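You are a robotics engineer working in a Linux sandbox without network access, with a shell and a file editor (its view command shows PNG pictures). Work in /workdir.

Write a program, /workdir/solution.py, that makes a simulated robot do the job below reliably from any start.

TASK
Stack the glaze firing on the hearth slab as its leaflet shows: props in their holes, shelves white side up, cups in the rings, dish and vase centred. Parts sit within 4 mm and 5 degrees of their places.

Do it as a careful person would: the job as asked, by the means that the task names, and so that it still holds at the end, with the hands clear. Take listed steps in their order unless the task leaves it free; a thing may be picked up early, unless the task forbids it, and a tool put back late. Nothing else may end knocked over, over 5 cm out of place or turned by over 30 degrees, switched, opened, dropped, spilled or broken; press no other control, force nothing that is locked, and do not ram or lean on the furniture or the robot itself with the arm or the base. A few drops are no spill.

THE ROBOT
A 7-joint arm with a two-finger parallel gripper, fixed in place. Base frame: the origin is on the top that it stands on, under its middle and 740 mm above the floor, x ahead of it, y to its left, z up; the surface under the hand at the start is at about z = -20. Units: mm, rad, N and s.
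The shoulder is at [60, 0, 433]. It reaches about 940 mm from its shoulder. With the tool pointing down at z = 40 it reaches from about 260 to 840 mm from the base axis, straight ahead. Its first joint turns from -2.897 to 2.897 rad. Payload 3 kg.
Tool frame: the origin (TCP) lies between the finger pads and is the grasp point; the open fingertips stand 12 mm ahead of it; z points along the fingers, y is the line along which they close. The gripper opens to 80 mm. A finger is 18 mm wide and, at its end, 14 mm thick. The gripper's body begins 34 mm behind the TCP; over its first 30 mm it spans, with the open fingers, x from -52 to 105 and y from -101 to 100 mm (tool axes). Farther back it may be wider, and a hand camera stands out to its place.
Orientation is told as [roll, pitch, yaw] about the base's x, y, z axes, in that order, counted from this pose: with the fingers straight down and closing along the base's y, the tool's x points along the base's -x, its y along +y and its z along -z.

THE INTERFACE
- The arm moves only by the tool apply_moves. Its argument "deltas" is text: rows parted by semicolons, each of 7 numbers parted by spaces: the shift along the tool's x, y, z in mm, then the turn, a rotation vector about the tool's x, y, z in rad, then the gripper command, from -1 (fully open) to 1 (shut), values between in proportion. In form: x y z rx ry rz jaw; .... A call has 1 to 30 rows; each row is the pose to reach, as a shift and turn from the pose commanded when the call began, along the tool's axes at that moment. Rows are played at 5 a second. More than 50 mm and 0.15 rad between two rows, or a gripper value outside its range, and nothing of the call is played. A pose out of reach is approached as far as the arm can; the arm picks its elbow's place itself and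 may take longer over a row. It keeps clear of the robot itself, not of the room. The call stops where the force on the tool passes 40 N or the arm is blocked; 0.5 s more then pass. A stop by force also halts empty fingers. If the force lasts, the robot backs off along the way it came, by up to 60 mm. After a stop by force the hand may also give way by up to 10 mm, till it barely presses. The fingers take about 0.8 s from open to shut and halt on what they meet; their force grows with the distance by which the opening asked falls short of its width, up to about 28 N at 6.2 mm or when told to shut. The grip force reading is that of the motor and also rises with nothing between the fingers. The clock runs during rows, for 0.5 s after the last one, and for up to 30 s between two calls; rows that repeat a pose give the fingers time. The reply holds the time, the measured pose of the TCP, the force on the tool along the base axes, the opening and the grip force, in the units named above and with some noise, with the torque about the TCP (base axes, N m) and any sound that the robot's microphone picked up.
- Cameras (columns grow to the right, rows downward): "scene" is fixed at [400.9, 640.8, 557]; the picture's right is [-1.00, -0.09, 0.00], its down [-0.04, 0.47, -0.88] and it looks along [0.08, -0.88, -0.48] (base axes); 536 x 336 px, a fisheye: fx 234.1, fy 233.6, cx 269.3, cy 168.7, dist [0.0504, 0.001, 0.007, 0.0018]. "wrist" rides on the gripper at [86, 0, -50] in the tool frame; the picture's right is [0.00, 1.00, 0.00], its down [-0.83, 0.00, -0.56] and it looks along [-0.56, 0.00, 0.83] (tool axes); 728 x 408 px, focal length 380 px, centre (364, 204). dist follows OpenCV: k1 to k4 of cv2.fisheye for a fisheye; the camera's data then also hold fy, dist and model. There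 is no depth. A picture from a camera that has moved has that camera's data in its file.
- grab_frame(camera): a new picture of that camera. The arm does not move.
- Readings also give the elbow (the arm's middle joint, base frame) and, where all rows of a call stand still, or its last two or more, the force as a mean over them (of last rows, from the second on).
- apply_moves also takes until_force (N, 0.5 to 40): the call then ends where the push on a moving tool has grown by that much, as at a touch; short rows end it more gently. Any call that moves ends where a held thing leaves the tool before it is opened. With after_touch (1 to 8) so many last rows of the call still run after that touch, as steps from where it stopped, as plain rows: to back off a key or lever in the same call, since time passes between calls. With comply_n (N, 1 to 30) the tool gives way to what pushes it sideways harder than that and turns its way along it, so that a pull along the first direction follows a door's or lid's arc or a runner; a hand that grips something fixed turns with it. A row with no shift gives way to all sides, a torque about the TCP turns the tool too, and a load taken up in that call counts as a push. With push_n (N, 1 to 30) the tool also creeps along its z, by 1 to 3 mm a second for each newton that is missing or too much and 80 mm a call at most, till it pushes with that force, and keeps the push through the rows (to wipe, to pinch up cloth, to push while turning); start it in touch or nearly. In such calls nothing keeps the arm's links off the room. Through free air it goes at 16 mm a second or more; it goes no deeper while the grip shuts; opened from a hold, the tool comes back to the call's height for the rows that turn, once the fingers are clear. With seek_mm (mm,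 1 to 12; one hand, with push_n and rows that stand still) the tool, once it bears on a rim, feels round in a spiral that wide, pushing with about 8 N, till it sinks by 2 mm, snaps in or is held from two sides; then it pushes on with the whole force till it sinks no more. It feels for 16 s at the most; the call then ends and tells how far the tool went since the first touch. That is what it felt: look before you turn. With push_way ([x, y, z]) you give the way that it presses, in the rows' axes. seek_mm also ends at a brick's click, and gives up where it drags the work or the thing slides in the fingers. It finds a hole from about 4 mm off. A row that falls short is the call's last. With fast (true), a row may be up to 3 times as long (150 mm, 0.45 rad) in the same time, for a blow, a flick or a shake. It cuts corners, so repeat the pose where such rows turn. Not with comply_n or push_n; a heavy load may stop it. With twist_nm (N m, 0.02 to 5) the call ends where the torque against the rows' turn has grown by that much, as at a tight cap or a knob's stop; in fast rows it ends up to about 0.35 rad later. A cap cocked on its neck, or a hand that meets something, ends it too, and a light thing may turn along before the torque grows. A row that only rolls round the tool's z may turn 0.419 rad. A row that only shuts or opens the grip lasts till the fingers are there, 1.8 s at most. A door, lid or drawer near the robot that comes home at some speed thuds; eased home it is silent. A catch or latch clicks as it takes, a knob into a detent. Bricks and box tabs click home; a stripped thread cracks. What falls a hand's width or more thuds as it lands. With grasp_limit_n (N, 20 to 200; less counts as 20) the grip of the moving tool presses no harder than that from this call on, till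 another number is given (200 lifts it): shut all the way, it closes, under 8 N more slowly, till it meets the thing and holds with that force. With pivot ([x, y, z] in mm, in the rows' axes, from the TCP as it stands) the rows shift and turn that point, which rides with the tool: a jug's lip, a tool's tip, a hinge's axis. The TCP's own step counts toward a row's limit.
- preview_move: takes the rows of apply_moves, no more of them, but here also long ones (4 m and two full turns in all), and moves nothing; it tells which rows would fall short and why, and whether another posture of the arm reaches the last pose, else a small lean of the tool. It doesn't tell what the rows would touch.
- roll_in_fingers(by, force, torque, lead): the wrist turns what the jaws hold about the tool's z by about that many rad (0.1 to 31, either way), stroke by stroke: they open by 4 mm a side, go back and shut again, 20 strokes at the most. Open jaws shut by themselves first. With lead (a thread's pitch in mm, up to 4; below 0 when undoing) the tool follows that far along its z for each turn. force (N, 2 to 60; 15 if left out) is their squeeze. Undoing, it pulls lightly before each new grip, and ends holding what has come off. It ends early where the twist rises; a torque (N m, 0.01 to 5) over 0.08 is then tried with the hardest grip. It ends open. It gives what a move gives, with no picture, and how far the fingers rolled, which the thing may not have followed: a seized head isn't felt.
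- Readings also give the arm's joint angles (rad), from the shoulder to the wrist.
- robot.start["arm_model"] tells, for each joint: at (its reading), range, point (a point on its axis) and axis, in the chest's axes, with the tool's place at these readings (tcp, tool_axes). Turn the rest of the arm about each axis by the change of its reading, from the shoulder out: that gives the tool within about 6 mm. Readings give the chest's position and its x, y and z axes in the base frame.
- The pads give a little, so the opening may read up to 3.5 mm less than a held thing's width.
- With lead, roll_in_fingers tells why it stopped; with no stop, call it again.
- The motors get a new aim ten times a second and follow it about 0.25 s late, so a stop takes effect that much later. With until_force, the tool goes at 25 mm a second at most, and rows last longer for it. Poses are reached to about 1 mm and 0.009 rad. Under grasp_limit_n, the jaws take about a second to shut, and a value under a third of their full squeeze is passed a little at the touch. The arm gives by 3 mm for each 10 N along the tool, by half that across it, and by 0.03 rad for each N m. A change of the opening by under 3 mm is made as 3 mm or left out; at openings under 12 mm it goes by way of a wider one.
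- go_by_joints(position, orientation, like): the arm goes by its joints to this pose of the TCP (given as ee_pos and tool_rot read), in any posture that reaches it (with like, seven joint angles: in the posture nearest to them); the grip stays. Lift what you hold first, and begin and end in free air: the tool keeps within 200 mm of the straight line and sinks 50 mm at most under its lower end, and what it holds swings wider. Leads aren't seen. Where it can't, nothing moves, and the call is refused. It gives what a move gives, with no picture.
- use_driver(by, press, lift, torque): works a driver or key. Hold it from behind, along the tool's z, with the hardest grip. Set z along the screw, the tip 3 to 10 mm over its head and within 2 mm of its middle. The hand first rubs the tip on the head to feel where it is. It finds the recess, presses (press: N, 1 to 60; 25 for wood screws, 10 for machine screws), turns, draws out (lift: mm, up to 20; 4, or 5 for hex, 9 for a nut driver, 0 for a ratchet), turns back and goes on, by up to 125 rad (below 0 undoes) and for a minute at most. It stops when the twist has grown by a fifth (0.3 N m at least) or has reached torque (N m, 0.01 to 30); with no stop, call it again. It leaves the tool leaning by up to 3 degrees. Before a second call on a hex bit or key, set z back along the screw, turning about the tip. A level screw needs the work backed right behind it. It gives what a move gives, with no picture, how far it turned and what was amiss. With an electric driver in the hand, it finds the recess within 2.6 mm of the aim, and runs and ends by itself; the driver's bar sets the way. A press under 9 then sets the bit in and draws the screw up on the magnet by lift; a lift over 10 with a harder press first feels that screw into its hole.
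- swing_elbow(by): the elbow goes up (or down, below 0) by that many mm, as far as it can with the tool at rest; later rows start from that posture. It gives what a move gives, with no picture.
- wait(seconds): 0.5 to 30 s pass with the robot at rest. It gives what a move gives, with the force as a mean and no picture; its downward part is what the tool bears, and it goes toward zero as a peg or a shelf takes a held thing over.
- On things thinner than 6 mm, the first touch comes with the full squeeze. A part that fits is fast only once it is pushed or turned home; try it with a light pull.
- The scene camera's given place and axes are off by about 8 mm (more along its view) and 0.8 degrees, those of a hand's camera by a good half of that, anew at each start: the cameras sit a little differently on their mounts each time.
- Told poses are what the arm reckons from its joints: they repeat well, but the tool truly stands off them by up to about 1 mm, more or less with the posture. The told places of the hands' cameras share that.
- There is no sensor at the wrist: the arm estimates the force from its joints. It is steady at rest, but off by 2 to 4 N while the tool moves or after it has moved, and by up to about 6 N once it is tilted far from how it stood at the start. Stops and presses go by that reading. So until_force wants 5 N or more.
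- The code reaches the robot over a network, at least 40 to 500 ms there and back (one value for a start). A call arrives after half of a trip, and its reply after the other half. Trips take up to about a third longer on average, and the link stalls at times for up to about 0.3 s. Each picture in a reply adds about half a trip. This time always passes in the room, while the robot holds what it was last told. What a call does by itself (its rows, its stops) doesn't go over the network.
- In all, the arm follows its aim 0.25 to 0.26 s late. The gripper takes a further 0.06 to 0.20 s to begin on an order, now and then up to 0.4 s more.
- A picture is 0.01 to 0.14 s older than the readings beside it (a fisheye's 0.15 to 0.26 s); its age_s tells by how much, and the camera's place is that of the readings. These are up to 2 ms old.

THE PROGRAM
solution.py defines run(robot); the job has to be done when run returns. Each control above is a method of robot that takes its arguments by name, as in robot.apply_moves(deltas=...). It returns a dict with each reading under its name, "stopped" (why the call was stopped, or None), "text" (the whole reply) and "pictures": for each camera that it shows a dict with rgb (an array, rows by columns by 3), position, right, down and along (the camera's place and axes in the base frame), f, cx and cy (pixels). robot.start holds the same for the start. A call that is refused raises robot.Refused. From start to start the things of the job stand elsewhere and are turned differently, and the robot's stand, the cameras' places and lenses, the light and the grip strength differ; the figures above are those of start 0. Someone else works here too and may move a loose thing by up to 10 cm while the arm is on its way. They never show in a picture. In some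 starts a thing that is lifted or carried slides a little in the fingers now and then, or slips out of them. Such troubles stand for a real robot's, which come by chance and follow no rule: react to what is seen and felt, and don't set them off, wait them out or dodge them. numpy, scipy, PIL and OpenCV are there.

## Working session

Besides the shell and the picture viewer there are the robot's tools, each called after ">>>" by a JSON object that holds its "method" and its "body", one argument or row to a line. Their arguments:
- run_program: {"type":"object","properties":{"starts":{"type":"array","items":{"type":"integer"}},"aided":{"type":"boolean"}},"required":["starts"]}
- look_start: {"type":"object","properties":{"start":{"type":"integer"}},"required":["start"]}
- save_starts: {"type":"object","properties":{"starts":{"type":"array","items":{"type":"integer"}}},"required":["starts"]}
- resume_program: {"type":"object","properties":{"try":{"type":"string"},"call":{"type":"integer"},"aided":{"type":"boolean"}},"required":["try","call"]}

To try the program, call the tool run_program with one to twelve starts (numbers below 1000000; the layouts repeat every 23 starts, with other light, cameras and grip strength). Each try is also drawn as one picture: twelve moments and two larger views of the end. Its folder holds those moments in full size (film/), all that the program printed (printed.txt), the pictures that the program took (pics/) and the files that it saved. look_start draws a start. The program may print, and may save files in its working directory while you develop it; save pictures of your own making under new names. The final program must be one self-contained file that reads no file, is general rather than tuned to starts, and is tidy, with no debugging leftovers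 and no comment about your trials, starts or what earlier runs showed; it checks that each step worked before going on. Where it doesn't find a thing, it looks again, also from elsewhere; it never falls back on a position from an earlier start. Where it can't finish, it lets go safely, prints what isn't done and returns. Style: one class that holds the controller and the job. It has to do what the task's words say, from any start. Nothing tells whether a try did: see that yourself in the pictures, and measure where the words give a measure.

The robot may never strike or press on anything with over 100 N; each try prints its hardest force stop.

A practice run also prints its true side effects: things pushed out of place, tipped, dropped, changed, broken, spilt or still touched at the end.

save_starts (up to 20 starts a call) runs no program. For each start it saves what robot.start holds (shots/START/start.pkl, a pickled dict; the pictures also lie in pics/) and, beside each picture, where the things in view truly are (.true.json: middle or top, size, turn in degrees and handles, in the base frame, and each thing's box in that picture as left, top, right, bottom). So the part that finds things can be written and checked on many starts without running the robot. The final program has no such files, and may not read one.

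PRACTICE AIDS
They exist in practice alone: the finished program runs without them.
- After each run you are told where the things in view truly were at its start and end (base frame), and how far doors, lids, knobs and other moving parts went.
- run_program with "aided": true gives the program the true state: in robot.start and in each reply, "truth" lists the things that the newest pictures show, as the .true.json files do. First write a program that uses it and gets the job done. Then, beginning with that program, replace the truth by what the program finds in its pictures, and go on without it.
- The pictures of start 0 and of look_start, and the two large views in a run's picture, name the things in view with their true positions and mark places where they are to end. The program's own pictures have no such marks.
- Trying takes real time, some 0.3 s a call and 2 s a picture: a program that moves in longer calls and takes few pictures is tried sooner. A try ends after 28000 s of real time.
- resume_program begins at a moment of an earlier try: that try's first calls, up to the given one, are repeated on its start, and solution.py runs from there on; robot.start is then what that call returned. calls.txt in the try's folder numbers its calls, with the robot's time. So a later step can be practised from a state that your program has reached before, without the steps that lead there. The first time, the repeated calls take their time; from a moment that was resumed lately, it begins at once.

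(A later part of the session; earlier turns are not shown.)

View /workdir/tmp/m1.png

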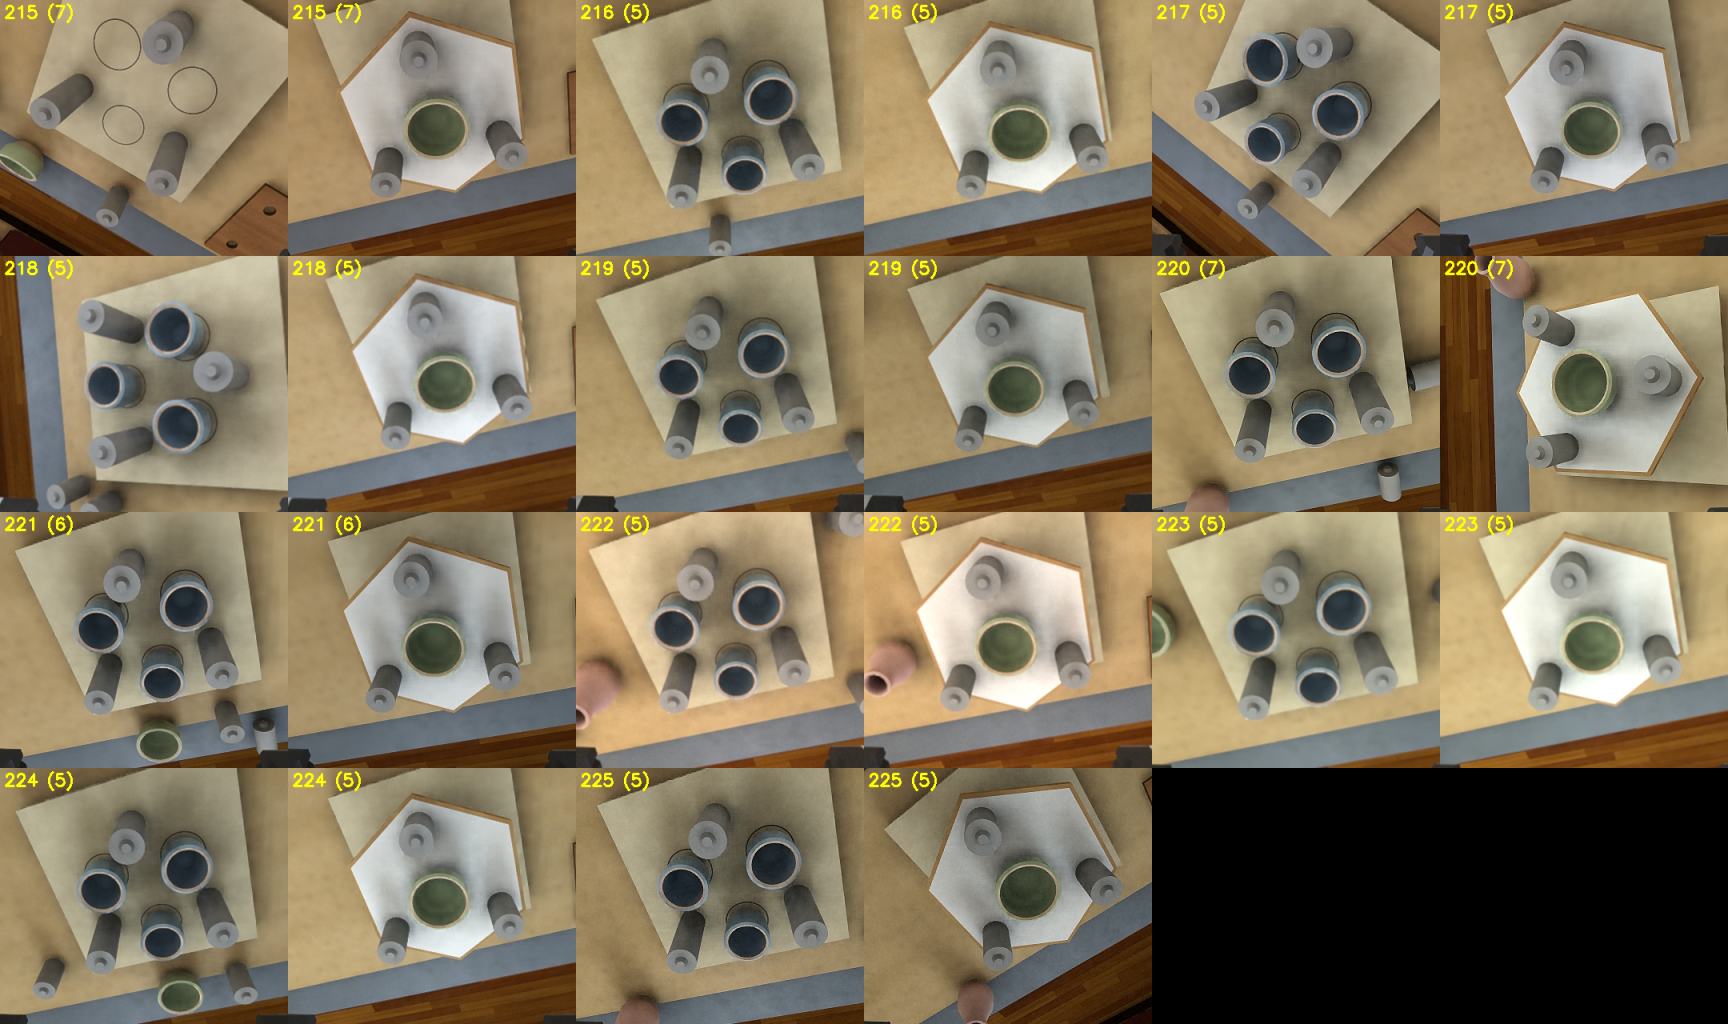

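```bash
cd /workdir; python3 - <<'E'
import cv2,numpy as np,glob,json
d='runs/036_start215'
P=sorted(glob.glob(d+'/pics/*_wrist.png'),key=lambda p:int(p.split('/')[-1].split('_')[0]))[1:]
G=[[]];n=0
for c in [l.split()[-1] for l in open(d+'/calls.txt')]:
    if c=='grab_frame': G[-1].append(P[n]);n+=1
    elif c=='apply_moves' and G[-1]: G.append([])
G=[g for g in G if len(g)>=3][-7:]
cv2.imwrite('tmp/m1.png',np.hstack([cv2.resize(cv2.imread(g[1])[20:340,184:544],None,fx=.7,fy=.7) for g in G]))
E
md5sum solution.py; python3 -c "import solution; print(callable(solution.run))"
```

```text
c709de6c02e22cd7548b7b254ffa6344  solution.py
True
```

View /workdir/tmp/m1.png

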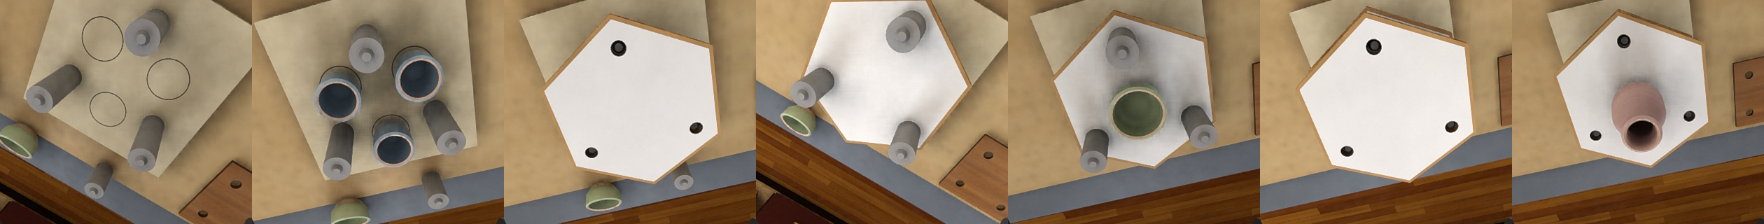

